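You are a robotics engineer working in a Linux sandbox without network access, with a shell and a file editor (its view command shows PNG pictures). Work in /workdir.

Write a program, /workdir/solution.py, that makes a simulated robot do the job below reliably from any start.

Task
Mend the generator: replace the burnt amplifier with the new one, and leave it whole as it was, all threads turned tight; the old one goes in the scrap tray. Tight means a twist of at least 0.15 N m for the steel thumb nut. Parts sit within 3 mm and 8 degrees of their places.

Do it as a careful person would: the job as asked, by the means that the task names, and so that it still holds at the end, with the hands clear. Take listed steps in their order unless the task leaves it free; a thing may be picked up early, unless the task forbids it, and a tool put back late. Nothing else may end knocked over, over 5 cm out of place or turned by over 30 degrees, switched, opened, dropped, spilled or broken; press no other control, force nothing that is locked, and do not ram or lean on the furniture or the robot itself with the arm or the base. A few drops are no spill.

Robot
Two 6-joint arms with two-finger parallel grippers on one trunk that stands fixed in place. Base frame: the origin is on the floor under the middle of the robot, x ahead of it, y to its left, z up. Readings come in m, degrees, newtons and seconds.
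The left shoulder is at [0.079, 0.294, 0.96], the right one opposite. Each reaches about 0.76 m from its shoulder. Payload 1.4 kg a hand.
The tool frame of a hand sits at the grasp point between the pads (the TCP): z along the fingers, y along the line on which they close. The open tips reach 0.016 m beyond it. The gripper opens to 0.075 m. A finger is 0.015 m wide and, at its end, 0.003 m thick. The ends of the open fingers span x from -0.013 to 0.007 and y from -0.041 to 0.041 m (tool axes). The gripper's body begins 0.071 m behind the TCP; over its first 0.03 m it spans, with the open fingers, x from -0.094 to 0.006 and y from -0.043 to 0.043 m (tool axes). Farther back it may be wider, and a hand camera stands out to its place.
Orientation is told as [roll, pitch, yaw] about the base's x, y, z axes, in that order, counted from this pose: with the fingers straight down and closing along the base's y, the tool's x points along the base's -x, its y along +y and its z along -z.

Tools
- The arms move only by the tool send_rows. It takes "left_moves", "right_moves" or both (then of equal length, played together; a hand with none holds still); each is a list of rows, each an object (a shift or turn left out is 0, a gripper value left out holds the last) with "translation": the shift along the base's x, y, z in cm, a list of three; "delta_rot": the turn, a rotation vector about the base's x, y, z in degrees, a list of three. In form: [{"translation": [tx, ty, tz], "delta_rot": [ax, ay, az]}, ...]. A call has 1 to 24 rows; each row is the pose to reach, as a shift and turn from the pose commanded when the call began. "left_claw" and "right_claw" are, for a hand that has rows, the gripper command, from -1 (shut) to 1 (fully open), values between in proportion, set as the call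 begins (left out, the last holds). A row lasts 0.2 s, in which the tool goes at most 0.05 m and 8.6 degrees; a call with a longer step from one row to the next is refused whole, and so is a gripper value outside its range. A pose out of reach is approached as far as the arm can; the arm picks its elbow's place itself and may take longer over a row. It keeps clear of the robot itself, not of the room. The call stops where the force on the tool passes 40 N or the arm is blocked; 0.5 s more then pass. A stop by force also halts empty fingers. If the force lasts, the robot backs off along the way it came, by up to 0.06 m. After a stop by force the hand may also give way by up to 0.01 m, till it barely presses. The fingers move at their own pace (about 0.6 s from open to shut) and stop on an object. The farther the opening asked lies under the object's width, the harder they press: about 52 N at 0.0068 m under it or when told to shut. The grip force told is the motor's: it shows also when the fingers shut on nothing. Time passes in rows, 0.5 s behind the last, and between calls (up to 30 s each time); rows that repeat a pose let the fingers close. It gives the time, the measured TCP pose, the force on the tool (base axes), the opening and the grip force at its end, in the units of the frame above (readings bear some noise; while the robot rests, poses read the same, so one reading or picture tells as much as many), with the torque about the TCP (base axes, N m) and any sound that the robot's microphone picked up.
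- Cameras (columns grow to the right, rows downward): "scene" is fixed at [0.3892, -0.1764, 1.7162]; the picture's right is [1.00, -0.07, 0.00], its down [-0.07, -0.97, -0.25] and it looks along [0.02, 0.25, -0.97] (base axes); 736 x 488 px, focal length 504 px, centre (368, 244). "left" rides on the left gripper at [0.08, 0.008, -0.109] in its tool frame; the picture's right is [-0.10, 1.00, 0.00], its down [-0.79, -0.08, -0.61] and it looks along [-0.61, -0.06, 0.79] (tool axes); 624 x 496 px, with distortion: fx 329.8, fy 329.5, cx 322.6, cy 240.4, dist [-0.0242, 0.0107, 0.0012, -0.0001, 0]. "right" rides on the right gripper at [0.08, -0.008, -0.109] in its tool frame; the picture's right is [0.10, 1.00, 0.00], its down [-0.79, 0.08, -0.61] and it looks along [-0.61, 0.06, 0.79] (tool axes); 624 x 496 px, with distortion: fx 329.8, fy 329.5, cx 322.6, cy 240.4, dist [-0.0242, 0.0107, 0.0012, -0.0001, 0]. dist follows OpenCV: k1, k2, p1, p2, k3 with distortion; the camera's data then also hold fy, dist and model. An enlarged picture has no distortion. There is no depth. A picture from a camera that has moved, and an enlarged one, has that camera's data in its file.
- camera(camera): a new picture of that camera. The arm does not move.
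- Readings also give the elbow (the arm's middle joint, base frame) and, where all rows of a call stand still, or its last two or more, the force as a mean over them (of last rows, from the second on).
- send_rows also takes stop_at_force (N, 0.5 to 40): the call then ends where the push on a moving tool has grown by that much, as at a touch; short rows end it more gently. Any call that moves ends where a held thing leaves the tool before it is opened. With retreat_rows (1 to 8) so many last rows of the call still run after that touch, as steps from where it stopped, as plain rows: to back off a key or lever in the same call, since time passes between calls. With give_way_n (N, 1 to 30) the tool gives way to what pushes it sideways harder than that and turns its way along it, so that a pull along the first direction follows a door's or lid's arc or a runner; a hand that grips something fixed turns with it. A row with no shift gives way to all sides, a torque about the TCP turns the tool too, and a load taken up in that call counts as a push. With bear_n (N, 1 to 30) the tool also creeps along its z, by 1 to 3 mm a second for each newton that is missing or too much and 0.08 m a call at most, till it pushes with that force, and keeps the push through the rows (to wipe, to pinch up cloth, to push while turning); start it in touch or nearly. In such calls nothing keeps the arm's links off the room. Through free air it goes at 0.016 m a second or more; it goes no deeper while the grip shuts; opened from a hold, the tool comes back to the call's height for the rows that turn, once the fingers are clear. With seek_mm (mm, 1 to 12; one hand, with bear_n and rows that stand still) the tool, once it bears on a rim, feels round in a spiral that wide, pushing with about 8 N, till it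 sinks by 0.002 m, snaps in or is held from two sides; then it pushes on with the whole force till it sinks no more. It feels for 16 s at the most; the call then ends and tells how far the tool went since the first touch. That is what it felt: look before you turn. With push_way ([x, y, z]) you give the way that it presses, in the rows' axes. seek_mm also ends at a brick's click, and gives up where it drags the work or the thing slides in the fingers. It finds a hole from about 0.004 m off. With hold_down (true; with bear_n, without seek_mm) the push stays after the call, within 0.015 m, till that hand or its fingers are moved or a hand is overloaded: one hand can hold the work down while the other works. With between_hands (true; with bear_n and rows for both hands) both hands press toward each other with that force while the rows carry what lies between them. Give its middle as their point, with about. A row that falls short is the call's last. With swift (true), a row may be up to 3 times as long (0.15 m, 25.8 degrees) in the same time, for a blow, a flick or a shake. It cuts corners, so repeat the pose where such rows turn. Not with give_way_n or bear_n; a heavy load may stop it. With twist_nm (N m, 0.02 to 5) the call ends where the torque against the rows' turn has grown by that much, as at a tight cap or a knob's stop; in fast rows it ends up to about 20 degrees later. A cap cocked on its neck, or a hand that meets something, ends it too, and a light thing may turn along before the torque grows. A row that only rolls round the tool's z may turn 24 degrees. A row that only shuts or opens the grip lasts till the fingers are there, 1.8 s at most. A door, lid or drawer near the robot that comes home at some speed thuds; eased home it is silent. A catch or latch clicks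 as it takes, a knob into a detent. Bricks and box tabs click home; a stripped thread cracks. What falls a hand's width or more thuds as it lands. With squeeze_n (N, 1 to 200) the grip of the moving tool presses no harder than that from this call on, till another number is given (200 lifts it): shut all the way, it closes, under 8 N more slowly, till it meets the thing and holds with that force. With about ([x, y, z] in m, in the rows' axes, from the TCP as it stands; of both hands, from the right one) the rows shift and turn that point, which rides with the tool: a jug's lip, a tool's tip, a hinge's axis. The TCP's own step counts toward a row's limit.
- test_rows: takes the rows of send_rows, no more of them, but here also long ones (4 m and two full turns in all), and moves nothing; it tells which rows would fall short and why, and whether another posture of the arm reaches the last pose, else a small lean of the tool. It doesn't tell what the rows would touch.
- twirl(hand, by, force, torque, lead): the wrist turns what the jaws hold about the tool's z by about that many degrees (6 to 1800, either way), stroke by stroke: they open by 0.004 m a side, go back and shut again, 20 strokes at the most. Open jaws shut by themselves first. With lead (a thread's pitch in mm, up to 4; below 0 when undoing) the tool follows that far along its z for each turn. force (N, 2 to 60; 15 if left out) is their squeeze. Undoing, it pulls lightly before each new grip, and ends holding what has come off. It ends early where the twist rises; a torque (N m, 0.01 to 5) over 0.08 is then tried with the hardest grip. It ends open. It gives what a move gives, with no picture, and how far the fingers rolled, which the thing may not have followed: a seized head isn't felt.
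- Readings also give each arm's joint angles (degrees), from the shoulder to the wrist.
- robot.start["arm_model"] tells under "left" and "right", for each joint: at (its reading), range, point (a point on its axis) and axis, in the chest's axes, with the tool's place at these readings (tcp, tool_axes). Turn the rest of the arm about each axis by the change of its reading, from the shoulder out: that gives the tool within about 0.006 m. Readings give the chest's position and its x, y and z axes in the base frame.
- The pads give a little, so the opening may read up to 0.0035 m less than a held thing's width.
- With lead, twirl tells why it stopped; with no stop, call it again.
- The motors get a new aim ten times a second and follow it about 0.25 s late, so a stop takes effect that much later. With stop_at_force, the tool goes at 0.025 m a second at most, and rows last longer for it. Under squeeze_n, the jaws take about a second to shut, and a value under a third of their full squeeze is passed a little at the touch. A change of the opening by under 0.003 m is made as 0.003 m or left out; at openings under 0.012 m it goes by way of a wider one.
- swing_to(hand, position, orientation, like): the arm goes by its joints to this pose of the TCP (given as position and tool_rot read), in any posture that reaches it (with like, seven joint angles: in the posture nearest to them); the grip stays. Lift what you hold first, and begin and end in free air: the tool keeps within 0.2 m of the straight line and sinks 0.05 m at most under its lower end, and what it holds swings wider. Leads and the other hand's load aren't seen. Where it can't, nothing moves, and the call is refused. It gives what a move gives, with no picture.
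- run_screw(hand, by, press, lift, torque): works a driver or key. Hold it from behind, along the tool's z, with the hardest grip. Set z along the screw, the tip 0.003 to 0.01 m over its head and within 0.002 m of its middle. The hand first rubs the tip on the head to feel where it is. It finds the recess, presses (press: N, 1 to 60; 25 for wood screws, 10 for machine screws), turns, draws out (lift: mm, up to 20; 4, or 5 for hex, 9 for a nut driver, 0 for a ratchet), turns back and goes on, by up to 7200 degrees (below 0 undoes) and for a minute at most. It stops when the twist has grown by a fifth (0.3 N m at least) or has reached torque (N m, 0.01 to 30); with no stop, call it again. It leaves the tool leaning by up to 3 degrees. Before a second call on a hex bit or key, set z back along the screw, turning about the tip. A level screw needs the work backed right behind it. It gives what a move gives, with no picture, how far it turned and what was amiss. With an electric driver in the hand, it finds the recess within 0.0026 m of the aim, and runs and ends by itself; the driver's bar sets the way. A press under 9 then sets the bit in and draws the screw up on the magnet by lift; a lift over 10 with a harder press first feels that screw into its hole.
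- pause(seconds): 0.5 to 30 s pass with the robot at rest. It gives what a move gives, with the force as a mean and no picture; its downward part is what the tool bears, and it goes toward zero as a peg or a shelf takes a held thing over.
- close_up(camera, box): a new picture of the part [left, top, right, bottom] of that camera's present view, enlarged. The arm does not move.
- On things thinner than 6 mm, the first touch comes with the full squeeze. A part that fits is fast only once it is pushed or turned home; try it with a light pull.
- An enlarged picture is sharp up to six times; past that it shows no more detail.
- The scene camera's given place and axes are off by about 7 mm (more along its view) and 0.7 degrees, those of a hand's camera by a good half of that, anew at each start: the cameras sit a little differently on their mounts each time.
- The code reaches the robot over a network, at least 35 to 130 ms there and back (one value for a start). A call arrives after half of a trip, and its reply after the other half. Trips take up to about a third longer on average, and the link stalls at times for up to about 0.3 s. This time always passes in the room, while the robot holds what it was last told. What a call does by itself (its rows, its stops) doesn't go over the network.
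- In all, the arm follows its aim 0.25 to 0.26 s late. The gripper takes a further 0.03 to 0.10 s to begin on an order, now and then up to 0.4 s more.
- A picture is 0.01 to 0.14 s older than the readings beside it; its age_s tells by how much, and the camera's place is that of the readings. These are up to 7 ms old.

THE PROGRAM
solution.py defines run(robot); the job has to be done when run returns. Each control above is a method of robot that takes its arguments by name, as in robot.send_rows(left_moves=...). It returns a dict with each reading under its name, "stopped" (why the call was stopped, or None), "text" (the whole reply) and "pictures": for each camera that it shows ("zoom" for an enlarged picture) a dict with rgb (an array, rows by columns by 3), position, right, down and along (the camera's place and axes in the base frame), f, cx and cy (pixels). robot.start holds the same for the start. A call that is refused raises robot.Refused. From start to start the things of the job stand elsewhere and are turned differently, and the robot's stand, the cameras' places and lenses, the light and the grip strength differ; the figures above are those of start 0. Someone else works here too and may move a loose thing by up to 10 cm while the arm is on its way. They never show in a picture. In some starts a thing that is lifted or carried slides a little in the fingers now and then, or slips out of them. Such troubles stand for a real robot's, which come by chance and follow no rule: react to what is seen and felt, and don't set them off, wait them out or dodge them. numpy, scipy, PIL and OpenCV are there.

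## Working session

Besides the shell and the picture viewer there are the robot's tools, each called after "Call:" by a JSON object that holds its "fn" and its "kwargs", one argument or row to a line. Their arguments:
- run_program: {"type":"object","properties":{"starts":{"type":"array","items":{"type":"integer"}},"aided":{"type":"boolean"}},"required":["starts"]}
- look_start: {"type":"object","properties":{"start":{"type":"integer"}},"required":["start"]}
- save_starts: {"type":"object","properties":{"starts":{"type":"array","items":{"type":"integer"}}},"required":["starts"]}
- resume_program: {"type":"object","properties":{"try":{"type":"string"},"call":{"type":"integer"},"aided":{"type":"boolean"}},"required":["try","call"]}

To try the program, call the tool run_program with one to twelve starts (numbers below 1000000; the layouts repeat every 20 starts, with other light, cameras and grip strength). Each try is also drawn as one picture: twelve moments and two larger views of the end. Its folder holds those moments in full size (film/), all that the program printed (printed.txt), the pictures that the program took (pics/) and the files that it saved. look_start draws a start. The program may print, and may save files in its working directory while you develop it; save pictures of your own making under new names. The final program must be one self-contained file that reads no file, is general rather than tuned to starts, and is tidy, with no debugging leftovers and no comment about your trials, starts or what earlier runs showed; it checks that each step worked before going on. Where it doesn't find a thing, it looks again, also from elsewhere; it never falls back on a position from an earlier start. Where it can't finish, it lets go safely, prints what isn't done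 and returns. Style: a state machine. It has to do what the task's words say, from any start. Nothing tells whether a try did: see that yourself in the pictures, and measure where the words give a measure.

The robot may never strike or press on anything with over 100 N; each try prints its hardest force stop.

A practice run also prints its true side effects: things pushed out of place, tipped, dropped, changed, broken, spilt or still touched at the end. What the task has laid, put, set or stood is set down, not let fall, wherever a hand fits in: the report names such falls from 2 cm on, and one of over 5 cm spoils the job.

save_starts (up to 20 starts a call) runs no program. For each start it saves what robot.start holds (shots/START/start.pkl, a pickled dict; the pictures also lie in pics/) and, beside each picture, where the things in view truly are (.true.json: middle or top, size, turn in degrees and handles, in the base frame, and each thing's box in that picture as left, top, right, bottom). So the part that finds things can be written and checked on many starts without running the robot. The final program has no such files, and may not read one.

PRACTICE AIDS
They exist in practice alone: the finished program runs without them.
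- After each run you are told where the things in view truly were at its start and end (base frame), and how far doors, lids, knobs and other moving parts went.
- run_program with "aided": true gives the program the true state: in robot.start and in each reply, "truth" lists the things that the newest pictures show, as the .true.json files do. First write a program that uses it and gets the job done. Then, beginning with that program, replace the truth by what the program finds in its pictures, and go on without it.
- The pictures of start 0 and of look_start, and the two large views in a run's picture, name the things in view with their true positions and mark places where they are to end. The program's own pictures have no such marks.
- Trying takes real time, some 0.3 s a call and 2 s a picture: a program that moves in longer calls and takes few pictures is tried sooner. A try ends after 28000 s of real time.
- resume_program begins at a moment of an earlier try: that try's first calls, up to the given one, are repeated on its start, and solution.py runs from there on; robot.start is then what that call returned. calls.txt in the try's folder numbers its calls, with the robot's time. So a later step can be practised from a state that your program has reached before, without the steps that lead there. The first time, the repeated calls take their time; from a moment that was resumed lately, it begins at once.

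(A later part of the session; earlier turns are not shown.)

```bash
cd /workdir && cat src/c_vision.py src/d_arm.py
```

```text
# ------------------------------------------------------------------------------------ vision

class Picture:
    """A picture, the pose of its camera and the pixels that the hand hides."""

    def __init__(self, data):
        self.image = cv2.GaussianBlur(np.asarray(data["rgb"], np.float32), (0, 0), 0.7)
        self.size = np.array(self.image.shape[1::-1])
        self.focal = np.array([data["f"], data.get("fy", data["f"])])
        self.centre = np.array([data["cx"], data["cy"]]) - 0.5
        self.distortion = data.get("dist", np.zeros(5))
        self.pose = frame(1000 * np.array(data["position"]) - MAT_LEVEL * UP,
                          square_axes([data["right"], data["down"], data["along"]]))
        self.hidden = np.zeros(self.image.shape[:2], np.uint8)

    def pixels(self, points):
        """Where points of the world lie in the picture."""
        local = (points - self.pose[:3, 3]) @ self.pose[:3, :3]
        x, y = np.moveaxis(local[..., :2] / np.maximum(local[..., 2:], 1), -1, 0)
        k1, k2, p1, p2, k3 = self.distortion
        r2 = np.minimum(x * x + y * y, 2.5)
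        scale = 1 + r2 * (k1 + r2 * (k2 + r2 * k3))
        bent = np.stack([x * scale + 2 * p1 * x * y + p2 * (r2 + 2 * x * x),
                         y * scale + p1 * (r2 + 2 * y * y) + 2 * p2 * x * y], -1)
        return np.clip(bent * self.focal + self.centre, -2e4, 2e4)

    def box_round(self, points, margin):
        """The part of the picture, in its own proportions, that holds the points."""
        pixels = self.pixels(points)
        low, high = pixels.min(0) - margin, pixels.max(0) + margin
        half = self.size / 2 * np.clip(((high - low) / self.size).max(), 1 / 6, 1)
        middle = np.clip((low + high) / 2, half, self.size - half)
        return [int(round(v)) for v in (*(middle - half), *(middle + half))]

    def hide(self, solid):
        hull = cv2.convexHull(np.round(self.pixels(solid)).astype(np.int32))
        cv2.fillConvexPoly(self.hidden, hull, 1)
        cv2.polylines(self.hidden, [hull], True, 1, 5)

    def shows(self, pixels):
        inside = ((pixels > 3) & (pixels < self.size - 4)).all(-1)
        column, row = np.moveaxis(np.clip(np.round(pixels).astype(int), 0, self.size - 1), -1, 0)
        return inside & (self.hidden[row, column] == 0)

    def colours(self, pixels):
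        x, y = np.moveaxis(pixels.astype(np.float32), -1, 0)
        return cv2.remap(self.image, x, y, cv2.INTER_LINEAR, borderMode=cv2.BORDER_REPLICATE)

    def squarely(self, points):
        """Logarithms of the colours at a grid of points; NaN where they are not in view."""
        pixels = self.pixels(points)
        return np.where(self.shows(pixels)[..., None], np.log(self.colours(pixels) + 6), np.nan)


def grid(cells, step):
    """Level points round the origin, indexed by y and x."""
    offsets = np.arange(-cells, cells + 1) * float(step)
    return np.stack([*np.meshgrid(offsets, offsets), np.zeros((len(offsets),) * 2)], -1)


def search(picture, patches, span, around, radius, yaws, allowed=None):
    """Slides and turns a shape in the plane of a pose; gives the best score and the pose for it."""
    step = span / 2
    cells = int(radius / step)
    border = int((length(patches[:, :2], axis=1).max() + span) / step) + 2
    planes = {z: picture.squarely(carry(around, grid(cells + border, step) + z * UP)) for z in set(patches[:, 2])}
    layers = {key: planes[key[0]] @ np.float32(key[1:]) if any(key[1:]) else planes[key[0]]
              for key in {(row[2], *row[9:]) for row in patches}}
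    places = grid(cells, step)
    barred = 0 if allowed is None else 2.0 * ~allowed(carry(around, places))
    best = (-np.inf, around)
    for yaw in yaws:
        sides = [np.round((patches[:, :3] + s * span * patches[:, 3:6]) @ turn(yaw * UP).T / step)
                 .astype(int)[:, :2] + border for s in (-1, 1)]
        total = np.zeros(places.shape[:2], np.float32)
        for row, *pair in zip(patches, *sides):
            inner, outer = (layers[(row[2], *row[9:])][y:y + len(places), x:x + len(places)] for x, y in pair)
            contrast = inner - outer if row[9:].any() else length(inner - outer, axis=2)
            total += np.nan_to_num(np.tanh(2.5 * contrast), copy=False)
        total = total / len(patches) - barred
        cell = np.unravel_index(total.argmax(), total.shape)
        if total[cell] > best[0]:
            best = (total[cell], around @ level(places[cell], yaw))
    return best


def project_edges(picture, pose, edges):
    """For each edge of a shape: its pixel, and the directions along it and outwards across it."""
    pixels, ahead, outside = (picture.pixels(carry(pose, edges[:, :3] + 0.1 * way))
                              for way in (0, edges[:, 6:9], edges[:, 3:6]))
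    along = (ahead - pixels) / (length(ahead - pixels, axis=1, keepdims=True) + 1e-9)
    across = along[:, ::-1] * (1, -1)
    return pixels, along, across * np.sign((across * (outside - pixels)).sum(1, keepdims=True))


def slide(picture, edges, span, pose, radius):
    """Slides a shape across the view, whichever way it lies; gives the best score and the pose for it."""
    pixels, _, across = project_edges(picture, pose, edges)
    scale = picture.focal[0] / carry(invert(picture.pose), [pose[:3, 3]])[0, 2]
    shifts = grid(int(radius / span), span).reshape(-1, 3)
    inner, outer = (picture.colours(pixels[:, None] + scale * (shifts[:, :2] + s * span * across[:, None])) + 6
                    for s in (-1, 1))
    fall = np.log(inner / outer)
    contrast = np.where(edges[:, 9:].any(1)[:, None], (fall * edges[:, None, 9:]).sum(2), length(fall, axis=2))
    scores = np.tanh(2.5 * contrast).mean(0)
    return scores.max(), frame(picture.pose[:3, :3] @ shifts[scores.argmax()]) @ pose


def trace_edges(picture, pose, edges, reach):
    """For each edge of a shape: the best match across it, that direction, and whether one was found."""
    pixels, along, across = project_edges(picture, pose, edges)
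    offsets = np.arange(-reach - 2, reach + 2.01, 0.5)
    samples = pixels[:, None] + offsets[:, None] * across[:, None]
    profile = sum(picture.colours(samples + side * along[:, None]) for side in (-1.5, 0, 1.5)) / 3
    fall, offsets = profile[:, :-4] - profile[:, 4:], offsets[2:-2]
    strength = np.where(edges[:, 9:].any(1)[:, None], (fall * edges[:, None, 9:]).sum(2),
                        length(fall, axis=2) / 1.7)
    peak = (strength >= np.roll(strength, 1, 1)) & (strength > np.roll(strength, -1, 1))
    merit = (peak * strength * np.exp(-0.5 * (offsets / reach) ** 2))[:, 2:-2]
    best, each = merit.argmax(1) + 2, np.arange(len(edges))
    before, top, after = (strength[each, best + k] for k in (-2, 0, 2))
    offset = offsets[best] + np.clip(0.5 * (before - after) / np.minimum(before - 2 * top + after, -1e-6), -1, 1)
    matches = pixels + offset[:, None] * across
    return matches, across, (merit.max(1) > 4) & picture.shows(matches)


@dataclass
class Fit:
    pose: np.ndarray
    matched: float          # share of the edges in view that lie on an edge of the picture
    seen: float             # share of the edges that are in view

    @property
    def good(self):
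        return self.matched > 0.55 and self.seen > 0.25

    @property
    def merit(self):
        return self.matched * self.seen ** 0.3


def fit(picture, outline, guess, reach, doubt, rough=0.25):
    """Fits a shape to the picture's edges.

    reach: how far (mm) its edges may lie from the guess. doubt: how far each of the three shifts
    and three turns, in the shape's own axes, is expected to be off.
    """
    scale = picture.focal[0] / length(picture.pose[:3, 3] - guess[:3, 3])
    grain = max(1.0, rough * scale)
    prior = np.diag(1 / np.square(np.array(doubt, float)))
    change, pose = np.zeros(6), guess
    trials = np.vstack([np.zeros(6), 1e-3 * np.eye(6)])
    for span in np.geomspace(max(reach * scale, 2 * grain), 2 * grain, 6):
        edges = outline(carry(invert(pose), picture.pose[None, :3, 3])[0])
        matches, across, found = trace_edges(picture, pose, edges, span)
        for sharpness in (2, 3, 4, 5):
            pixels = picture.pixels(carry(guess @ nudge(change + trials), edges[:, :3]))
            misses = ((pixels - matches) * across).sum(2)
            slopes = (misses[1:] - misses[0]) / 1e-3
            weights = found / (1 + (misses[0] / max(0.6 * grain, span / sharpness)) ** 2) ** 2 / grain ** 2
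            change = change - np.linalg.solve((slopes * weights) @ slopes.T + prior,
                                              slopes @ (weights * misses[0]) + prior @ change)
        pose = guess @ nudge(change)
    in_view = picture.shows(pixels[0])
    return Fit(pose, (found & in_view & (abs(misses[0]) < grain)).sum() / max(in_view.sum(), 1), in_view.mean())


# --------------------------------------------------------------------------------------- arm

class Arm:
    """One soft arm, with a model of where its hand truly is that its camera keeps up to date."""

    JOINTS = [0, 1, 3, 4, 5, 6]
    FRICTION = np.array([.3, .9, -.75, .55, .45, .5])       # the lag at which each joint sticks
    STIFFNESS = np.radians([80, 80, 80, 10, 10, 10])        # N m for a degree
    # Offsets of the joints, of the arm's foot and of the tool: first doubt, and drift per look.
    DOUBT = np.array([1, 1, 1, 3, 2, 2, 25, 25, 12, .6, .6, 3, 2, 1, 3, .3, .3, .3])
    DRIFT = np.array([.03] * 6 + [.3, .3, .1, .01, .01, .03] + [0] * 6)
    WRIST = [(-44, 0, -110), (-44, 0, -200)]                # in the tool frame
    BODY = 255.0                # the wrist stays beyond this x, clear of the robot's body
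    NEAREST = 190.0             # that the grasp point comes to the arm's foot

    def __init__(self, robot, side):
        self.robot, self.side = robot, side
        start, model = robot.start, robot.start["arm_model"][side]
        chest = frame(1000 * np.array(start["chest position"]) - MAT_LEVEL * UP, square_axes(start["chest axes"]))
        self.pivots = carry(chest, 1000 * np.array(model["point"])[self.JOINTS])
        axes = np.array(model["axis"])[self.JOINTS] @ chest[:3, :3].T
        self.axes = axes / length(axes, axis=1, keepdims=True)
        self.zero = np.array(model["at"])[self.JOINTS]
        self.tool = chest @ frame(1000 * np.array(model["tcp"]), square_axes(model["tool_axes"]))
        self.limits = np.array(model["range"])[self.JOINTS].T
        self.foot = self.pivots[0, :2]
        self.take_reading(start)
        self.command = self.read                    # as the robot counts it
        self.sag = np.zeros(6)                      # of the reading from the command
        self.mount = invert(self.read) @ Picture(start["pictures"][side]).pose
        self.mount_checked = False
        self.offsets = np.zeros(18)
        self.covariance = np.diag(self.DOUBT ** 2)
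        self.remainder = np.eye(4)                  # what the offsets left of the last look
        self.looks = 0
        self.held = None
        self.whole_view = None
        self.heard = set()
        self.refused = []                           # goals that the arm turned out not to reach

    def take_reading(self, reply):
        value = lambda name: np.array(reply[f"{self.side}_{name}"], float)
        axes = Rotation.from_euler("xyz", value("tool_rot"), degrees=True).as_matrix() @ FINGERS_DOWN
        self.read = frame(1000 * value("position") - MAT_LEVEL * UP, axes)
        self.joints = value("joint angles")[self.JOINTS]
        self.opening = 1000 * float(value("opening"))
        self.force, self.torque = value("contact_force"), value("moment")

    # ---- kinematics, for any number of postures at once

    def chain(self, joints):
        """The tool's pose, and its change (shift, turn) for a degree of each joint."""
        link, pivots, axes = np.eye(4), [], []
        for k, (pivot, axis) in enumerate(zip(self.pivots, self.axes)):
            spin = turn((joints[..., k, None] - self.zero[k]) * axis)
            link = link @ frame(pivot - spin @ pivot, spin)
            pivots.append(link[..., :3, :3] @ pivot + link[..., :3, 3])
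            axes.append(link[..., :3, :3] @ axis)
        tool, pivots, axes = link @ self.tool, np.stack(pivots, -2), np.stack(axes, -2)
        return tool, np.concatenate([np.radians(np.cross(axes, tool[..., None, :3, 3] - pivots)), axes], -1)

    def posture(self, poses):
        """Joint angles for poses, and how far each is from the end of the arm's range."""
        bearing = self.bearing(poses[..., :3, 3])
        roll = (yaw_of(poses) - bearing + 180) % 360 - 180
        joints = np.stack(np.broadcast_arrays(bearing * self.axes[0, 2], 45.0, 85.0, 45.0, 90.0,
                                              roll * np.sign(self.axes[5, 2])), -1)
        weight = np.array([1, 1, 1, 3, 3, 3])
        for _ in range(14):
            tool, slopes = self.chain(joints)
            slopes, miss = slopes * weight, gap(poses, tool) * weight
            step = np.linalg.solve(slopes @ np.swapaxes(slopes, -1, -2) + 0.01 * np.eye(6),
                                   slopes @ miss[..., None])[..., 0]
            joints = joints + step * 25 / np.maximum(abs(step).max(-1, keepdims=True), 25)
            joints[..., 2] = np.maximum(joints[..., 2], 10)
        room = np.minimum(joints - self.limits[0], self.limits[1] - joints) - (0, 0, 22, 0, 0, 5)
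        return joints, np.where(length(miss, axis=-1) < 1, room.min(-1), -90)

    def truly(self, read, joints, offsets):
        slopes = self.chain(joints + offsets[..., :6] / 2)[1]
        bent = moved(read, (offsets[..., None, :6] @ slopes)[..., 0, :])
        return nudge(offsets[..., 6:12]) @ bent @ nudge(offsets[..., 12:])

    @property
    def pose(self):
        """Where the hand truly is."""
        return self.remainder @ self.truly(self.read, self.joints, self.offsets)

    def reading_at(self, poses, rounds=3):
        """What the arm reads when the hand truly is at the poses."""
        read = poses
        for _ in range(rounds):
            joints = self.posture(read)[0]
            read = read @ invert(self.remainder @ self.truly(read, joints, self.offsets)) @ poses
        return read

    def reach(self, poses):
        """Degrees to spare in the joints, at the poses and over them; and the turn of the wrist."""
        read = self.reading_at(np.array([poses, aloft(poses)]), 1)
        joints, room = self.posture(read)
        barred = length(poses[..., :2, 3] - self.foot, axis=-1) < self.NEAREST
        barred |= carry(read[0], self.WRIST)[..., 0].min(-1) < self.BODY
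        for miss in (gap(read[0], goal) for goal in self.refused):
            barred |= (length(miss[..., :2], axis=-1) < 25) & (length(miss[..., 3:], axis=-1) < 20)
        return np.where(barred, -90, room.min(0)), joints[0, ..., 5]

    def bearing(self, places):
        out = places[..., :2] - self.foot
        return np.degrees(np.arctan2(out[..., 1], out[..., 0]))

    def learn(self, seen):
        """Takes in a pose of the hand that its camera measured (an iterated Kalman step)."""
        covariance, before = self.covariance + np.diag(self.DRIFT ** 2), self.offsets
        noise = np.diag(np.square([.8, .8, .8, .25, .25, .25]))
        trials = np.vstack([np.zeros(18), 1e-3 * np.eye(18)])
        for _ in range(3):
            misses = gap(self.truly(self.read, self.joints, self.offsets + trials), seen)
            slopes = (misses[1:] - misses[0]).T / 1e-3
            gain = covariance @ slopes.T @ invert(slopes @ covariance @ slopes.T + noise)
            self.offsets = before + gain @ (slopes @ (self.offsets - before) - misses[0])
        self.covariance = covariance - gain @ slopes @ covariance
        self.remainder = seen @ invert(self.truly(self.read, self.joints, self.offsets))
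        self.looks += 1

    # ---- camera

    def picture(self, around=None):
        """A picture from the hand's camera; with points of the world, an enlarged one of these."""
        if around is None:
            picture = self.whole_view = Picture(self.robot.camera(camera=self.side)["pictures"][self.side])
        else:
            self.whole_view.pose = self.pose @ self.mount
            box = self.whole_view.box_round(around, 12)
            picture = Picture(self.robot.close_up(camera=self.side, box=box)["pictures"]["zoom"])
        if not self.mount_checked:
            picture.pose = self.mount
            fingers = fit(picture, lambda eye: finger_outline(self.opening), np.eye(4), 9, [10] * 3 + [.25] * 3)
            if not fingers.good:
                raise Trouble(f"the {self.side} camera does not show the fingers clearly")
            self.mount, self.mount_checked = invert(fingers.pose) @ self.mount, True
        picture.pose = self.pose @ self.mount
        for solid in hand_solids(self.opening):
            picture.hide(carry(self.pose, solid))
        return picture

    # ---- motion

    def send(self, commands, opening=None, **options):
        """Plays commands. Tells whether a stop on twist ended them; any other stop is trouble."""
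        pace = 3 if options.get("swift") else 1
        commands = self.relieved(np.array(commands))
        commands = [row for start, end in zip([self.command, *commands], commands)
                    for row in self.straight(start, end, 48 * pace, 8.4 * pace)]
        for first in range(0, len(commands), 24):
            part = np.array(commands[first:first + 24])
            rows = [{"translation": list(row[:3] / 10), "delta_rot": list(row[3:])}
                    for row in gap(part, self.command)]
            call = {f"{self.side}_moves": rows, **options}
            if opening is not None and first == 0:
                call[f"{self.side}_claw"] = float(np.clip(opening / 37.5 - 1, -1, 1))
            reply = self.robot.send_rows(**call)
            self.take_reading(reply)
            self.heard.update(re.findall(r"\w+", " ".join(re.findall(r"heard:(.*)", reply["text"]))))
            short = re.search(r"out of reach.*?row (\d+)", reply["text"])
            if short and not reply["stopped"]:
                self.command = [self.command, *part][int(short[1]) - 1]
                self.refused.append(commands[-1])
                raise Trouble(f"the {self.side} arm does not reach that far")
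            self.command = self.read if reply["stopped"] else part[-1]
            if reply["stopped"] and "twist_nm" in options and self.holding:
                return True
            if reply["stopped"]:
                raise Trouble(f"the {self.side} arm stopped: {reply['stopped']}")
        return False

    def relieved(self, commands):
        """The commands, leant outwards where the wrist could not bend far enough for them."""
        leans = np.arange(0, 30, 0.5)
        for k in np.flatnonzero(self.posture(commands)[1] < 0):
            axis = turn(self.bearing(commands[k, :3, 3]) * UP) @ (0, -1, 0)
            trials = moved(commands[k], np.outer(leans, (0, 0, 0, *axis)))
            commands[k] = trials[(self.posture(trials)[1] > 0).argmax()]
        return commands

    def aim(self, poses, force=0.0):
        """Commands under which the hand rests at the poses, bearing down with that force."""
        read = self.reading_at(poses)
        slopes = self.chain(self.posture(read)[0])[1]
        lag = -np.asarray(force)[..., None] * np.degrees(slopes[..., 2]) / 1000 / self.STIFFNESS
        return moved(read, self.sag + (lag[..., None, :] @ slopes)[..., 0, :])

    def straight(self, start, end, step, angle=8.0):
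        change = gap(end, start)
        count = int(max(length(change[:3]) / step, length(change[3:]) / angle)) + 1
        return list(moved(start, np.outer(np.arange(1, count + 1) / count, change)))

    def shaken(self, commands, amounts):
        """Commands with a to and fro in each joint that frees it from its friction."""
        swing = self.FRICTION @ self.chain(self.posture(commands[-1])[0])[1]
        return list(moved(np.array(commands), np.outer(amounts, swing)))

    def ending(self, command, calm):
        amounts = (0, 2, -1.8, 1.6, -1.4, 1.2, -1, .7, 0) if calm else (0,)
        return self.shaken([command] * len(amounts), amounts)

    def go(self, pose, step=25.0, force=0.0):
        """Straight to a pose."""
        rows = self.straight(self.command, self.aim(pose, force), step)
        self.send(rows + rows[-1:])

    def travel(self, pose, calm=False, opening=None):
        """Up to a safe height, across by the joints, and straight down to a pose."""
        rows, goal = [self.command], self.aim(pose)
        if self.pose[2, 3] < TRAVEL_HEIGHT - 5:
            rows += self.straight(self.command, self.aim(aloft(self.pose)), 25)
        ends = np.array([rows[-1], self.aim(aloft(pose))])
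        path = self.chain(np.linspace(*self.posture(ends)[0], 201))[0]
        path = moved(path, np.linspace(*gap(ends, path[[0, -1]]), 201))
        path[:, 2, 3] = np.maximum(path[:, 2, 3], ends[:, 2, 3].min())
        steps, pace = gap(path[1:], path[:-1]), 36 if self.held is None else 20
        effort = np.cumsum(np.maximum(length(steps[:, :3], axis=1) / pace, length(steps[:, 3:], axis=1) / 7.4))
        rows += list(path[1:][np.searchsorted(effort, np.linspace(0, effort[-1], int(effort[-1]) + 2)[1:])])
        rows += [rows[-1]] + self.straight(rows[-1], goal, 25)
        self.send(rows[1:] + self.ending(goal, calm), opening)

    def ease(self, pose, step=3.0, force=None):
        """Slowly and exactly to a pose close by; gives the miss.

        With a force the hand is meant to bear on something there. In free air the miss corrects
        later aims.
        """
        rows = self.straight(self.command, self.aim(pose, force or 0), step, 3)
        fading = [-1.6, 1.45, -1.3, 1.15, -1, .85, -.6, 0]
        amounts = [1.6 * (-1) ** k for k in range(len(rows))][::-1] + fading
        self.send(self.shaken(rows + rows[-1:] * len(fading), amounts))
        if force is None:
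            self.sag += np.clip(gap(self.command, self.read) - self.sag, -8, 8) * (.5, .5, .4, .4, .4, .4)
        return pose[:3, 3] - self.pose[:3, 3]

    def settle(self, pose, within=1.2):
        for _ in range(3):
            if length(self.ease(pose) * (1, 1, .6)) < within:
                break

    def shoulder_stroke(self):
        """Shift and turn of the hand for each degree by which the shoulder alone lowers it."""
        slope = self.chain(self.joints)[1][1]
        return -np.sign(slope[2]) * slope

    def grip(self, opening, squeeze=200):
        self.send([self.command], opening, squeeze_n=squeeze)

    @property
    def holding(self):
        return self.held is not None and self.held.kind.fills(self.opening)

    def rolling(self, pose, by, step, rise=0.0):
        """Poses that turn the hand about the vertical through its grasp point."""
        shares = np.linspace(0, 1, int(np.ceil(abs(by) / step)) + 1)[1:]
        return moved(pose, np.outer(shares, (0, 0, rise, 0, 0, by)))
```

```bash
cd /workdir && cat src/e_bench.py
```

```text
# ------------------------------------------------------------------------------------- bench

@dataclass(eq=False)
class Thing:
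    name: str
    make: Kind
    seat: tuple = None          # its place in the generator
    fitted: bool = False
    rise: float = 0.0           # how far a nut is up its thread
    fallen: bool = False        # it left the fingers by itself and has not been set upright since
    attitude: Kind = None       # how it lies then, once that has been seen
    pose: np.ndarray = None     # in the world, while it lies loose
    grip: np.ndarray = None     # in the tool frame, while it is held

    @property
    def kind(self):
        return self.attitude or self.make

    @property
    def lost(self):
        return self.fallen and self.attitude is None


class Generator:
    """The case and whatever is fitted on top of it, as one thing."""

    name, fitted, fallen, lost = "generator", False, False, False

    def __init__(self, cover, knobs, nuts):
        self.cover, self.parts = cover, [cover, *knobs, *nuts]
        self.pose = self.grip = None
        self.home = None        # where it stood before it was drawn near

    def outline(self, eye):
        return np.vstack([outline_at(frame(part.seat + part.rise * UP), part.kind.outline, eye)
                          for part in self.parts if part.fitted])

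    @property
    def kind(self):
        if not self.cover.fitted:
            return OPEN_CASE
        patches = [posed(part.kind.patches, frame(part.seat))
                   for part in self.parts if part.fitted and part.kind is not NUT]
        return replace(OPEN_CASE, period=360, outline=self.outline, patches=np.vstack(patches), span=7)


class Bench:
    """What is known of the things on the bench, and the looking that keeps it true."""

    MIDDLE, CELL, CELLS = np.array([400.0, 50.0, 0.0]), 4.0, 130    # of the map of the mat

    def __init__(self, robot):
        self.robot = robot
        self.arms = [Arm(robot, side) for side in ("left", "right")]
        self.cover = Thing("cover", COVER, COVER_SEAT, True)
        self.knobs = [Thing(f"{name} knob", KNOB, seat, True) for name, seat in zip(("pitch", "volume"), KNOB_SEATS)]
        self.nuts = [Thing(f"{name} nut", NUT, seat, True) for name, seat in zip(("left", "right"), NUT_SEATS)]
        self.burnt = Thing("burnt amplifier", BURNT_AMPLIFIER, AMPLIFIER_SEAT, True)
        self.new = Thing("new amplifier", NEW_AMPLIFIER, AMPLIFIER_SEAT)
        self.tray = Thing("scrap tray", TRAY)
        self.generator = Generator(self.cover, self.knobs, self.nuts)
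        self.things = [self.generator, self.cover, *self.knobs, *self.nuts, self.burnt, self.new, self.tray]
        self.cells = self.MIDDLE + grid(self.CELLS, self.CELL)
        self.bare = np.zeros(self.cells.shape[:2], bool)    # where the mat itself was seen
        self.overview = None                                # the last whole picture of the scene
        self.working = None                                 # the arm that is over the bench

    def seat_of(self, thing):
        return self.generator.pose @ frame(thing.seat)

    def pose_of(self, thing):
        return raised(self.seat_of(thing), thing.rise) if thing.fitted else thing.pose

    def standing(self, but=None):
        """The things that stand on the bench by themselves."""
        return [thing for thing in self.things if thing is not but and thing.pose is not None
                and not thing.fitted and not thing.fallen and thing.grip is None]

    def nearest_arm(self, pose):
        return min(self.arms, key=lambda arm: length(pose[:2, 3] - arm.foot))

    # ---- the map of the mat

    def lookup(self, layer, points):
        index = np.round((points - self.MIDDLE)[..., :2] / self.CELL).astype(int) + self.CELLS
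        column, row = np.moveaxis(np.clip(index, 0, 2 * self.CELLS), -1, 0)
        return layer[row, column]

    def footprint(self, pose, size):
        return (abs(carry(invert(pose), self.cells)[..., :2]) < np.array(size[:2]) / 2).all(-1)

    def depth_in(self, layer):
        """For each cell, how far it lies inside the marked ones."""
        return self.CELL * cv2.distanceTransform(layer.astype(np.uint8), cv2.DIST_L2, 5)

    def beyond_mat(self):
        """For each cell, how far it lies outside the mat."""
        mat = np.full(self.bare.shape, not self.bare.any(), np.uint8)
        if self.bare.any():
            cv2.fillConvexPoly(mat, cv2.convexHull(cv2.findNonZero(self.bare.astype(np.uint8))), 1)
        return self.depth_in(mat == 0)

    def chart(self, picture):
        """Adds to the map what has the colour of the mat round the generator and hangs together with it."""
        colours = picture.squarely(self.cells)
        under = self.footprint(self.generator.pose, OPEN_CASE.size)
        sample = colours[(self.bare | self.footprint(self.generator.pose, (260, 200))) & ~under]
        sample = sample[np.isfinite(sample[:, 0])]
        if len(sample) < 100:
            return
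        off = np.nan_to_num(colours - np.median(sample, 0), nan=9)
        alike = (np.ptp(off, axis=-1) < 0.13) & (abs(off.mean(-1)) < 0.55)
        alike = cv2.morphologyEx(alike.astype(np.uint8), cv2.MORPH_OPEN, np.ones((3, 3), np.uint8))
        near = self.footprint(self.generator.pose, np.add(OPEN_CASE.size, 16))
        labels = cv2.connectedComponents((alike | self.bare | near).astype(np.uint8))[1]
        mat = (labels == labels[under][0]).astype(np.uint8)
        self.bare = cv2.morphologyEx(mat, cv2.MORPH_CLOSE, np.ones((3, 3), np.uint8)) > 0

    # ---- points of view

    def scene(self, around=None):
        """A picture from the fixed camera; with points of the world, an enlarged one of these."""
        if around is None:
            self.overview = Picture(self.robot.camera(camera="scene")["pictures"]["scene"])
            return self.overview
        box = self.overview.box_round(around, 12)
        return Picture(self.robot.close_up(camera="scene", box=box)["pictures"]["zoom"])

    def view(self, arm, around=None):
        picture = arm.picture(around)
        if arm.held is not None:
            picture.hide(carry(arm.pose @ arm.held.grip, box_corners(arm.held.kind.size)))
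        return picture

    def vantage(self, arm, point, height, swing=0.0):
        """A pose of the hand from which its camera looks outwards at a point, leaning if that is far."""
        lean, shift = np.array(list(product((0, 12, 24, 36), (0, 25, 50, *range(-40, -281, -40)))), float).T
        back = 10 + height * np.tan(np.radians(lean)) - np.minimum(shift, 0)
        place = np.outer(np.maximum(shift, 0), (1, 0, 0)) + point * (1, 1, 0) + height * UP
        poses = (level(place, arm.bearing(point)) @ frame(np.outer(back, (-1, 0, 0)), turn(np.outer(lean, (0, -1, 0))))
                 @ hand_down((0, 0, 0), swing))
        return poses[np.argmin(lean + 0.6 * abs(shift) + 50 * np.maximum(4 - arm.reach(poses)[0], 0))]

    def lookouts(self, arm):
        """Poses from which an arm sees the bench: from close to its foot, then all round the generator."""
        side = np.sign(arm.foot[1])
        poses = [level((*arm.foot, 0), -bearing * side) @ hand_down((210, 0, 200)) for bearing in (50, 0)]
        if self.generator.pose is not None:
            poses += [self.vantage(arm, self.generator.pose[:3, 3], 170, swing) for swing in (0, -55, 55, -100, 100)]
        return poses

    def rest(self, arm):
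        """Takes an arm back and to its own side, out of the way."""
        side = np.sign(arm.foot[1])
        pose = hand_down((*(arm.foot + (130, 150 * side)), 205), 49 * side)
        if length(arm.pose[:3, 3] - pose[:3, 3]) > 50:
            arm.travel(pose)

    def employ(self, arm):
        """Makes room for an arm."""
        for other in self.arms:
            if other is not arm:
                self.rest(other)
        self.working = arm

    def calibrate(self, arm):
        """Pins down an arm's offsets by three views of the generator."""
        for height, swing in ((150, 0), (130, 45), (130, -45), (115, 0), (170, 25), (170, -25)):
            if arm.looks < 3:
                self.employ(arm)
                with suppress(Trouble):
                    arm.travel(self.vantage(arm, self.generator.pose[:3, 3], height, swing), opening=70)
                    self.chart(self.sight(arm))
        if arm.looks < 3:
            raise Trouble(f"the {arm.side} camera gets no clear view of the generator")

    # ---- the generator, which also tells each arm where its hand is

    def sight(self, arm, disturbed=False):
        """Looks at the generator from the hand. That corrects the hand's pose, or else, where the
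        generator may have moved or plainly has, the generator's."""
        generator, kind = self.generator, self.generator.kind
        picture = self.view(arm)
        found = fit(picture, kind.outline, generator.pose, 5, [3, 3, 3, 1, 1, 1])
        if arm.looks < 2 or disturbed or not found.good:
            found = self.match(picture, kind, generator.pose, [15, 15, 15, 5, 5, 5], 140, range(-45, 46, 3))
        if not found.good:
            raise Trouble("the generator is not in view")
        surprise = gap(found.pose, generator.pose)
        if arm.looks >= 3 and (disturbed or length(surprise[:2]) > 5 or abs(surprise[5]) > 1.5):
            generator.pose = on_mat(found.pose)
        correction = generator.pose @ invert(found.pose)
        arm.learn(correction @ arm.pose)
        picture.pose = correction @ picture.pose
        return picture

    # ---- loose, fitted and held things

    def match(self, picture, kind, guess, doubt, radius=0, yaws=(0,)):
        """The best fit of a thing from a guess; with a radius, also from searches round the guess,
        there and nearer to and farther from the camera."""
        doubt = np.multiply(doubt, (1, 1, 1, 1, 1, 1 if kind.period else 0.001))
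        sight, fits = picture.pose[:3, 3] - guess[:3, 3], []
        for nearer in (None, 0, -1, 1, -2, 2) if radius else (None,):
            start = guess
            if nearer is not None:
                plane = frame(nearer * doubt[2] * sight / length(sight)) @ guess
                start = search(picture, kind.patches, kind.span, plane, radius, yaws if kind.period else (0,))[1]
            fits += [fit(picture, kind.outline, start @ level((x, y, 0), yaw), kind.reach, doubt, kind.rough)
                     for x, y, yaw in kind.aliases]
            best = max(fits, key=lambda found: found.merit)
            if best.good and best.matched > 0.85:
                break
        return best

    def recognise(self, picture, kinds, guess):
        """The best fit, and its kind, for a thing that lies in an unknown way on the floor at the guess."""
        fits = []
        for kind in kinds:
            slants = [0 * UP] + [slant * turn(way * UP)[0] for slant, way in product(kind.slants, range(0, 360, 45))]
            poses = frame(axes=turn(slants))[:, None] @ level((0, 0, 0), np.arange(0, kind.period or 1, 10))
            starts = []
            for pose in frame(guess[:3, 3]) @ resting(poses.reshape(-1, 4, 4), kind.size):
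                eye = carry(invert(pose), [picture.pose[:3, 3]])[0]
                edges, span = (kind.patches, kind.span) if kind.slants else (kind.outline(eye), 1)
                starts.append(slide(picture, edges, span, pose, 8 * span))
            starts.sort(key=lambda start: -start[0])
            doubt = [10, 10, 10, 10, 10, 10] if kind.slants else [10, 10, 3, 3, 3, 10]
            fits += [(self.match(picture, kind, pose, doubt), kind) for _, pose in starts[:10]]
        return max(fits, key=lambda pair: pair[0].merit)

    def measure(self, look, thing, guess, leeway=1.0, evidence=0.15):
        """Takes the exact pose of a loose thing from an enlarged picture, if it is near the guess.

        Gives the share of its edges that match; it was found if that is over its kind's likeness.
        """
        kind = thing.kind
        picture = look(carry(guess, box_corners(np.add(kind.size, (16, 16, 0)) * (1 + thing.lost / 4))))
        if thing.lost:
            found, kind = self.recognise(picture, kind.attitudes, guess)
        else:
            found = self.match(picture, kind, guess, leeway * np.array([5, 5, 3, .7, .7, 6]), 8, range(-9, 10, 3))
        matched = found.matched * (found.matched * found.seen > evidence)
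        if matched > kind.likeness and thing.fallen:
            thing.pose, thing.attitude = found.pose, kind
        elif matched > kind.likeness:
            thing.pose = level(found.pose[:3, 3], yaw_of(found.pose))
        return matched

    def detect(self, look, picture, thing, around, radius, leeway=1.0):
        """Searches a picture for a loose thing, and checks the likeliest places enlarged.

        The search is in the plane of the given pose: on the mat, or else on top of the generator.
        """
        kinds, rejected, generator = thing.kind.attitudes if thing.lost else [thing.kind], [], self.generator
        if around[2, 3] > TRAY_FLOOR:
            region = self.footprint(generator.pose, OPEN_CASE.size)
            others = [part for part in generator.parts if part.fitted and part.kind is thing.kind]
        else:
            region = self.beyond_mat() < (90 if thing.lost else 30)
            floors = (self.tray, self.cover) if thing.lost or thing is self.burnt else ()
            others = [other for other in self.standing(but=thing)
                      if other not in floors and not (thing.lost and thing is self.cover)]
        picture = copy(picture)
        picture.hidden = picture.hidden.copy()
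        for other in others:
            picture.hide(carry(self.pose_of(other), box_corners(other.kind.size)))

        def allowed(places):
            apart = [length(places - place, axis=-1) > thing.kind.size[1] / 2 for place in rejected]
            return np.all([self.lookup(region, places), *apart], 0)

        while len(rejected) < 5:
            score, guess = max((search(picture, kind.patches, kind.span, around, radius,
                                       np.arange(-kind.period / 2, kind.period / 2 + 1, 6), allowed)
                                for kind in kinds), key=lambda result: result[0])
            if score < 0.22:
                break
            if self.measure(look, thing, guess, leeway, 0.4) > thing.kind.likeness and not thing.lost:
                return True
            rejected.append(guess[:3, 3])
        return False

    def find(self, thing):
        """Looks over the whole bench for a thing, with one camera after the other."""
        around = level(self.MIDDLE, 0 if thing.pose is None else yaw_of(thing.pose))
        if self.detect(self.scene, self.scene(), thing, around, 400, 2):
            return
        for arm in sorted(self.arms, key=lambda arm: -arm.looks):
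            self.employ(arm)
            for pose in self.lookouts(arm):
                with suppress(Trouble):
                    arm.travel(pose, opening=70)
                if self.detect(partial(self.view, arm), self.view(arm), thing, around, 400, 2 if arm.looks else 7):
                    return
            self.rest(arm)
            if self.detect(self.scene, self.scene(), thing, around, 400, 2):
                return
        raise Trouble(f"the {thing.name} is nowhere to be seen")

    def inspect(self, arm, thing):
        """Measures a loose thing from above; it may have been moved since it was last seen."""
        top = AMPLIFIER_SEAT[2] if thing in (self.burnt, self.new) else NUT_SEATS[0][2]
        for swing in (0, 50, -50)[:2 + thing.lost]:
            height = (85 if thing.kind.size[0] < 50 else 125) + abs(swing) + 30 * thing.lost
            arm.travel(self.vantage(arm, thing.pose[:3, 3], height, swing), opening=70)
            picture = self.view(arm)
            if any(self.detect(partial(self.view, arm), picture, thing, raised(on_mat(thing.pose), floor), 140)
                   for floor in (0, top)[:1 + thing.lost]):
                return
        if thing.kind.attitudes and not thing.lost:
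            thing.fallen = True
        else:
            self.find(thing)
        raise Trouble(f"the {thing.name} was not where it had been")

    def offset_of(self, arm, thing):
        """How far a part in the generator is from its seat; None if it is not seen there."""
        seat = self.pose_of(thing)
        picture = self.view(arm, carry(seat, box_corners(np.add(thing.kind.size, (12, 12, 0)))))
        found = self.match(picture, thing.kind, seat, [.5, .5, 4, 1, 1, 1])
        return gap(found.pose, seat) if found.good else None

    def regard(self, arm):
        """Measures how the held thing sits in the fingers."""
        kind, guess = arm.held.kind, arm.pose @ arm.held.grip
        picture = arm.picture(carry(guess, box_corners(np.add(kind.size, (12, 12, 0)))))
        doubt = [3, 3, 3, 2, 2, 2]
        found = self.match(picture, kind, guess, doubt)
        if not found.good:
            found = self.match(picture, kind, guess, np.multiply(doubt, (3, 3, 1, 3, 3, 3)), 15)
        if found.good:
            arm.held.grip = invert(arm.pose) @ found.pose
        return found.good
```

```bash
cd /workdir && cat src/f_plan.py src/h_job.py
```

```text
# ---------------------------------------------------------------------------------- planning

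def grasps(kind):
    """Poses of the hand, in a thing's frame, in which it holds the thing; and for each of them
    those from which it can shut on it, which may also lean a little sideways."""
    yaw, pitch = np.array(list(product(kind.yaws, range(-42, 43, 7))), float).T
    roll = np.array((0, -7, 7, -14, 14) if len(kind.yaws) <= 4 else (0,), float)
    lift = lambda angle, half: np.outer(half * abs(np.sin(np.radians(angle))), UP)
    tips = hand_down(kind.hold - TIP * UP + lift(pitch, 6), yaw) @ frame(axes=turn(np.outer(pitch, (0, 1, 0))))
    slanting = frame(lift(roll, kind.width / 2)) @ tips[:, None] @ frame(axes=turn(np.outer(roll, (1, 0, 0))))
    return tips @ frame(-TIP * UP), slanting @ frame(-TIP * UP)


def tips_over(kind, holds):
    """Whether, from each hold, a hand that swings through the vertical turns a toppled thing towards standing."""
    return (holds[..., 0, 2] < -0.5) | (lean_of(holds) > 30) & (kind.tilt == 180)


class Planner:
    """Chooses arms, grasps and places by their cost; what cannot be done costs NEVER."""

    NEVER = 1000.0
    RELAY = 45.0                # of laying a thing down on its way and taking it anew
    CROSSBAR = 135.0            # the robot's own beam overhangs the bench up to this x

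    def __init__(self, bench):
        self.bench = bench

    def obstacles(self, target, seated):
        """Pose, size and corner radius of what stands in the way of a hand at the target."""
        bench, solids = self.bench, []
        for part in bench.generator.parts:
            if part is bench.cover and target is bench.generator or seated and (part is target or not part.fitted):
                continue
            if part is bench.cover:
                solids.append((bench.seat_of(part) @ frame((*BOSS, 0)), (48, 48, 17), 24))
            else:
                solids.append((bench.seat_of(part), part.kind.size, part.kind.size[0] / 2))
        for thing in () if seated else bench.standing(but=target):
            x, y, z = thing.kind.size
            if thing is bench.tray:
                solids += [(thing.pose @ frame((s * (x / 2 - 2), 0, 0)), (4, y, z), 0) for s in (-1, 1)]
                solids += [(thing.pose @ frame((0, s * (y / 2 - 2), 0)), (x, 4, z), 0) for s in (-1, 1)]
            else:
                solids.append((thing.pose, (x, y, min(z, NUT_SEATS[0][2])), 0))
        return solids

    def cost(self, arm, poses, target, seated=False):
        """Of taking the open hand down to each of the poses."""
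        shape, poses = poses.shape[:-2], poses.reshape(-1, 4, 4)
        costs = np.full(len(poses), self.NEVER)
        near = np.flatnonzero(length(poses[:, :2, 3] - arm.foot, axis=1) < 520 + 5 * lean_of(poses))
        if len(near):
            room, wrist = arm.reach(poses[near])
            near, room, wrist = near[room > 1], room[room > 1], wrist[room > 1]
            costs[near] = (lean_of(poses[near]) + 0.04 * abs(wrist) + np.maximum(8 - room, 0)
                           + self.crowding(poses[near], target, seated))
        return np.minimum(costs, self.NEVER).reshape(shape)

    def crowding(self, poses, target, seated):
        bench = self.bench
        hand = np.unique(hand_points(target.kind.opening).round(), axis=0)
        points = carry(poses, hand)
        over_mat = points[..., 2] + 7 - 0.08 * length(hand, axis=1)
        clearance = np.minimum(points[..., 0] - self.CROSSBAR, over_mat).min(-1)
        for pose, size, radius in self.obstacles(target, seated):
            local = carry(invert(pose), points)
            beside = length(np.maximum(abs(local[..., :2]) - np.array(size[:2]) / 2 + radius, 0), axis=-1) - radius
            clearance = np.minimum(clearance, np.maximum(beside, local[..., 2] - size[2]).min(-1))
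        low_over_unknown = ((points[..., 2] < 9) & ~bench.lookup(bench.bare, points)).any(-1)
        astray = np.maximum(bench.lookup(bench.beyond_mat(), points).max(-1) - 30, 0)
        return np.where(clearance < 1, self.NEVER, 4 * np.maximum(7 - clearance, 0) + 12 * low_over_unknown + astray / 5)

    def setting(self, arm, thing, holds, goals, seated):
        """Cost of setting a thing at each of the goals (poses, penalties) with each hold."""
        costs = np.full((len(holds), len(goals[0])), self.NEVER)
        usable = lean_of(holds) < (6 if seated else 90)
        costs[usable] = self.cost(arm, goals[0] @ holds[usable, None], thing, seated) + goals[1]
        return costs

    def taking(self, thing, arms, onward=None):
        """The best arm and grasp for a thing; onward: for each arm, what each hold costs later."""
        holds, approaches = grasps(thing.kind)
        usable = lean_of(approaches) < (1 if thing.fitted else 90)
        costs = np.full((len(arms), *usable.shape), self.NEVER)
        for cost, arm in zip(costs, arms):
            cost[usable] = self.cost(arm, self.bench.pose_of(thing) @ approaches[usable], thing, thing.fitted)
            cost += 8 * (arm is not self.bench.working)
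            if onward is not None:
                cost += onward[arm][:, None]
        if costs.min() >= self.NEVER:
            raise Trouble(f"no hand can get at the {thing.name}")
        index, hold, slant = np.unravel_index(costs.argmin(), costs.shape)
        return arms[index], holds[hold], approaches[hold, slant]

    def elbow_room(self, thing, poses, keep_free=()):
        """How much bare mat a thing would have all round it at each of the poses."""
        bench = self.bench
        free = bench.bare.copy()
        for pose, size in [*keep_free, *((other.pose, other.kind.size) for other in bench.standing(but=thing))]:
            free &= ~bench.footprint(pose, size)
        points = (grid(5, 0.1) * thing.kind.size).reshape(-1, 3)
        return bench.lookup(bench.depth_in(free), carry(poses, points)).min(-1)

    def free_spots(self, thing, margin, yaws, keep_free=()):
        """Poses on the bare mat where a thing has that margin all round."""
        bench = self.bench
        every = np.s_[::2, ::2] if thing.kind.size[0] > 100 else np.s_[::4, ::4]
        places = bench.cells[every][bench.bare[every]]
        spots = level(places[:, None], yaw_of(bench.generator.pose) + np.array(yaws)).reshape(-1, 4, 4)
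        return spots[self.elbow_room(thing, spots, keep_free) > margin]

    def parking(self, arm, thing, grasp, onward=None):
        """Where to lay a thing that the arm holds in that grasp; onward: the next arm and grasps for it."""
        bench, keep_free = self.bench, []
        if thing is not bench.cover and bench.cover.fitted:
            with suppress(Trouble):
                keep_free.append((self.parking(arm, bench.cover, hand_down(COVER.hold)), np.add(COVER.size, 24)))
        for margin in (28, 18, 9) if thing is not bench.cover else (18, 10, 5):
            spots = self.free_spots(thing, margin, range(0, 360, 30), keep_free)
            away = sum(length(spots[:, :2, 3] - pose[:2, 3], axis=1) for pose in (bench.generator.pose, arm.pose))
            spots, away = spots[np.argsort(away)[:2400]], np.sort(away)[:2400]
            costs = self.cost(arm, spots @ grasp, thing) + away / 20
            if onward is not None:
                costs += self.cost(onward[0], spots[:, None] @ onward[1], thing).min(1, initial=self.NEVER / 2)
            if len(spots) and costs.min() < self.NEVER:
                return spots[costs.argmin()]
        raise Trouble(f"there is no room for the {thing.name}")

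    def tipping(self, arm, thing):
        """Where and how to lay a toppled thing: nearly a quarter turn nearer to standing if it is held
        so, and such that it can be taken for the next one."""
        kind, hold = thing.kind, invert(thing.grip)
        axis = np.cross(hold[:3, 2], -UP)
        for lean in (42, 35) if tips_over(kind, hold) else ():
            tipped = resting(frame(axes=turn(axis / length(axis) * (lean_of(hold) + lean))), kind.size)
            with suppress(Trouble):
                return self.parking(arm, thing, tipped @ hold, (arm, hold[None]) if kind.tilt == 180 else None) @ tipped
        holds = grasps(kind)[0]
        return self.parking(arm, thing, hold, (arm, holds[tips_over(kind, holds)][:4]))

    def seats(self, thing):
        """The poses in which a part is at home; a knob is best put back as it was turned."""
        yaws = np.arange(0, 360, thing.kind.period or 30)
        turned = np.minimum(yaws, 360 - yaws) if thing.kind is KNOB else 0 * yaws
        return self.bench.seat_of(thing) @ level((0, 0, 0), yaws), np.minimum(turned, 30)

    def tray_places(self):
        """Poses for the burnt amplifier on the floor of the tray, and what speaks against each."""
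        offsets = [(0, 0), (-12, 0), (12, 0), (0, -9), (0, 9)]
        x, y, yaw, tilt = np.array([(*offset, yaw, tilt) for offset, yaw, tilt
                                    in product(offsets, range(0, 360, 30), (0, -11, 11, -22, 22))], float).T
        tipped = resting(frame(axes=turn(np.outer(tilt, (0, 1, 0)))), BURNT_AMPLIFIER.size)
        places = level(np.column_stack([x, y, 0 * x + TRAY_FLOOR]), yaw) @ tipped
        return on_mat(self.bench.tray.pose) @ places, abs(tilt) / 2 + np.hypot(x, y) / 2

    def stroke_range(self, arm, place):
        """The widest sweep of the hand's yaw about a point."""
        yaws = arm.bearing(place) + np.arange(-130, 131, 2.0)
        barred = np.flatnonzero(np.r_[True, arm.reach(hand_down(place, yaws))[0] < 1, True])
        widest = np.diff(barred).argmax()
        if barred[widest + 1] - barred[widest] < 30:
            raise Trouble("a nut is out of reach")
        return yaws[barred[widest]], yaws[barred[widest + 1] - 2]

    def workplace(self, arm):
        """The nearest pose of the generator at which the arm can turn both nuts freely."""
        generator = self.bench.generator
        spots = np.concatenate([[generator.pose], self.free_spots(generator, 6, [0])])
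        away = length(spots[:, :2, 3] - generator.pose[:2, 3], axis=1)
        ways = moved(generator.pose, np.multiply.outer((.25, .5, .75), gap(spots, generator.pose)))
        passable = (away == 0) | (away < 180) & (self.elbow_room(generator, ways).min(0) > 0)
        spots, away = spots[passable], away[passable]
        places = carry(spots, np.add(NUT_SEATS, NUT.hold))[:, :, None]
        room = arm.reach(hand_down(places, arm.bearing(places) + (-70, 0, 70)))[0].min((1, 2))
        if room[0] > 8:
            return generator.pose
        return spots[np.argmin(away + 20 * np.maximum(16 - room, 0))]


# --------------------------------------------------------------------------------------- job

class State(Enum):
    SURVEY = "find the things"
    DRAW_NEAR = "bring the generator within reach"
    PULL_KNOBS = "pull off the knobs"
    UNDO_NUTS = "undo the nuts"
    LIFT_COVER = "lift off the cover"
    SCRAP_AMPLIFIER = "lay the burnt amplifier in the scrap tray"
    FIT_AMPLIFIER = "plug in the new amplifier"
    FIT_COVER = "put the cover on"
    TIGHTEN_NUTS = "turn the nuts on tight"
    FIT_KNOBS = "push the knobs on"
    PUT_BACK = "put the generator back in its place"
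    DONE = "done"


class Job:
    """The state machine. The method of each state does what is left of its step and gives the next state."""

    ATTEMPTS = 8

    def __init__(self, robot):
        self.robot = robot
        self.bench = Bench(robot)
        self.hands = Hands(self.bench)
        self.state = State.SURVEY
        self.failures = Counter()
        self.finished = set()           # nuts and knobs that are back for good

    def run(self):
        while self.state is not State.DONE and self.failures[self.state] < self.ATTEMPTS:
            try:
                self.recover()
                self.state = getattr(self, self.state.name.lower())()
            except (Trouble, self.robot.Refused) as trouble:
                print(f"Trouble in '{self.state.value}': {trouble}.")
                self.failures[self.state] += 1
        self.withdraw()

    def recover(self):
        """Empties the hands and clears up what fell, so that every state begins alike."""
        for arm in self.bench.arms:
            if arm.held is not None:
                self.hands.free(arm)
        for thing in self.bench.things:
            if thing.fallen:
                self.hands.rescue(thing)

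    def withdraw(self):
        """Lets go, takes the arms away and tells what is left undone."""
        for arm, _ in product(self.bench.arms, range(3)):
            with suppress(Trouble, self.robot.Refused):
                if arm.held is not None:
                    self.hands.free(arm)
                self.bench.rest(arm)
        left = [state.value for state in list(State)[list(State).index(self.state):-1]]
        print(f"Not done: {'; '.join(left)}." if left else "The generator is mended.")

    def survey(self):
        bench = self.bench
        if bench.generator.pose is None:
            bench.find(bench.generator)
        bench.generator.pose = on_mat(bench.generator.pose)
        arm = bench.nearest_arm(bench.generator.pose)
        for each in sorted(bench.arms, key=lambda each: each is arm):
            bench.calibrate(each)
        bench.employ(arm)
        for pose in bench.lookouts(arm)[4::-1]:
            with suppress(Trouble):
                arm.travel(pose)
            picture = bench.view(arm)
            for thing in (bench.tray, bench.new):
                if thing.pose is None:
                    bench.detect(partial(bench.view, arm), picture, thing, level(bench.MIDDLE), 400, 2)
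            for thing in bench.standing():
                picture.hide(carry(thing.pose, box_corners(thing.kind.size)))
            bench.chart(picture)
        for thing in (bench.tray, bench.new):
            if thing.pose is None:
                bench.find(thing)
        return State.DRAW_NEAR

    def draw_near(self):
        generator = self.bench.generator
        goal = self.hands.planner.workplace(self.bench.nearest_arm(generator.pose))
        if goal is not generator.pose:
            self.hands.shift_generator(goal)
        return State.PULL_KNOBS

    def pull_knobs(self):
        for knob in self.bench.knobs:
            if knob.fitted:
                self.hands.park(self.hands.take(knob))
        return State.UNDO_NUTS

    def undo_nuts(self):
        for nut in self.bench.nuts:
            if nut.fitted:
                self.hands.park(self.hands.unscrew(nut))
        return State.LIFT_COVER

    def lift_cover(self):
        if self.bench.cover.fitted:
            self.hands.park(self.hands.take(self.bench.cover))
        return State.SCRAP_AMPLIFIER

    def scrap_amplifier(self):
        if not self.scrapped():
            self.hands.lay(*self.hands.fetch(self.bench.burnt, self.hands.planner.tray_places(), seated=False))
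            if not self.scrapped():
                raise Trouble("the burnt amplifier is not in the scrap tray")
        return State.FIT_AMPLIFIER

    def scrapped(self):
        """Looks at the tray, and tells whether the burnt amplifier lies in it."""
        bench, burnt, tray = self.bench, self.bench.burnt, self.bench.tray
        arm = bench.nearest_arm(tray.pose)
        bench.employ(arm)
        bench.inspect(arm, tray)
        if burnt.fitted:
            return False
        bench.detect(partial(bench.view, arm), bench.view(arm), burnt, raised(on_mat(tray.pose), TRAY_FLOOR), 30)
        return (abs((invert(tray.pose) @ burnt.pose)[:2, 3]) < np.array(TRAY.size[:2]) / 2 - 12).all()

    def fit_amplifier(self):
        self.hands.fit_part(self.bench.new)
        return State.FIT_COVER

    def fit_cover(self):
        self.hands.fit_part(self.bench.cover)
        return State.TIGHTEN_NUTS

    def tighten_nuts(self):
        for nut in self.bench.nuts:
            if not nut.fitted:
                self.hands.fit_part(nut)
            if nut not in self.finished:
                self.hands.screw_down(nut)
                self.finished.add(nut)
        return State.FIT_KNOBS

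    def fit_knobs(self):
        for knob in self.bench.knobs:
            if knob not in self.finished:
                self.hands.fit_part(knob)
                self.finished.add(knob)
        return State.PUT_BACK

    def put_back(self):
        if self.bench.generator.home is not None:
            self.hands.shift_generator(self.bench.generator.home)
        return State.DONE


def run(robot):
    Job(robot).run()
```

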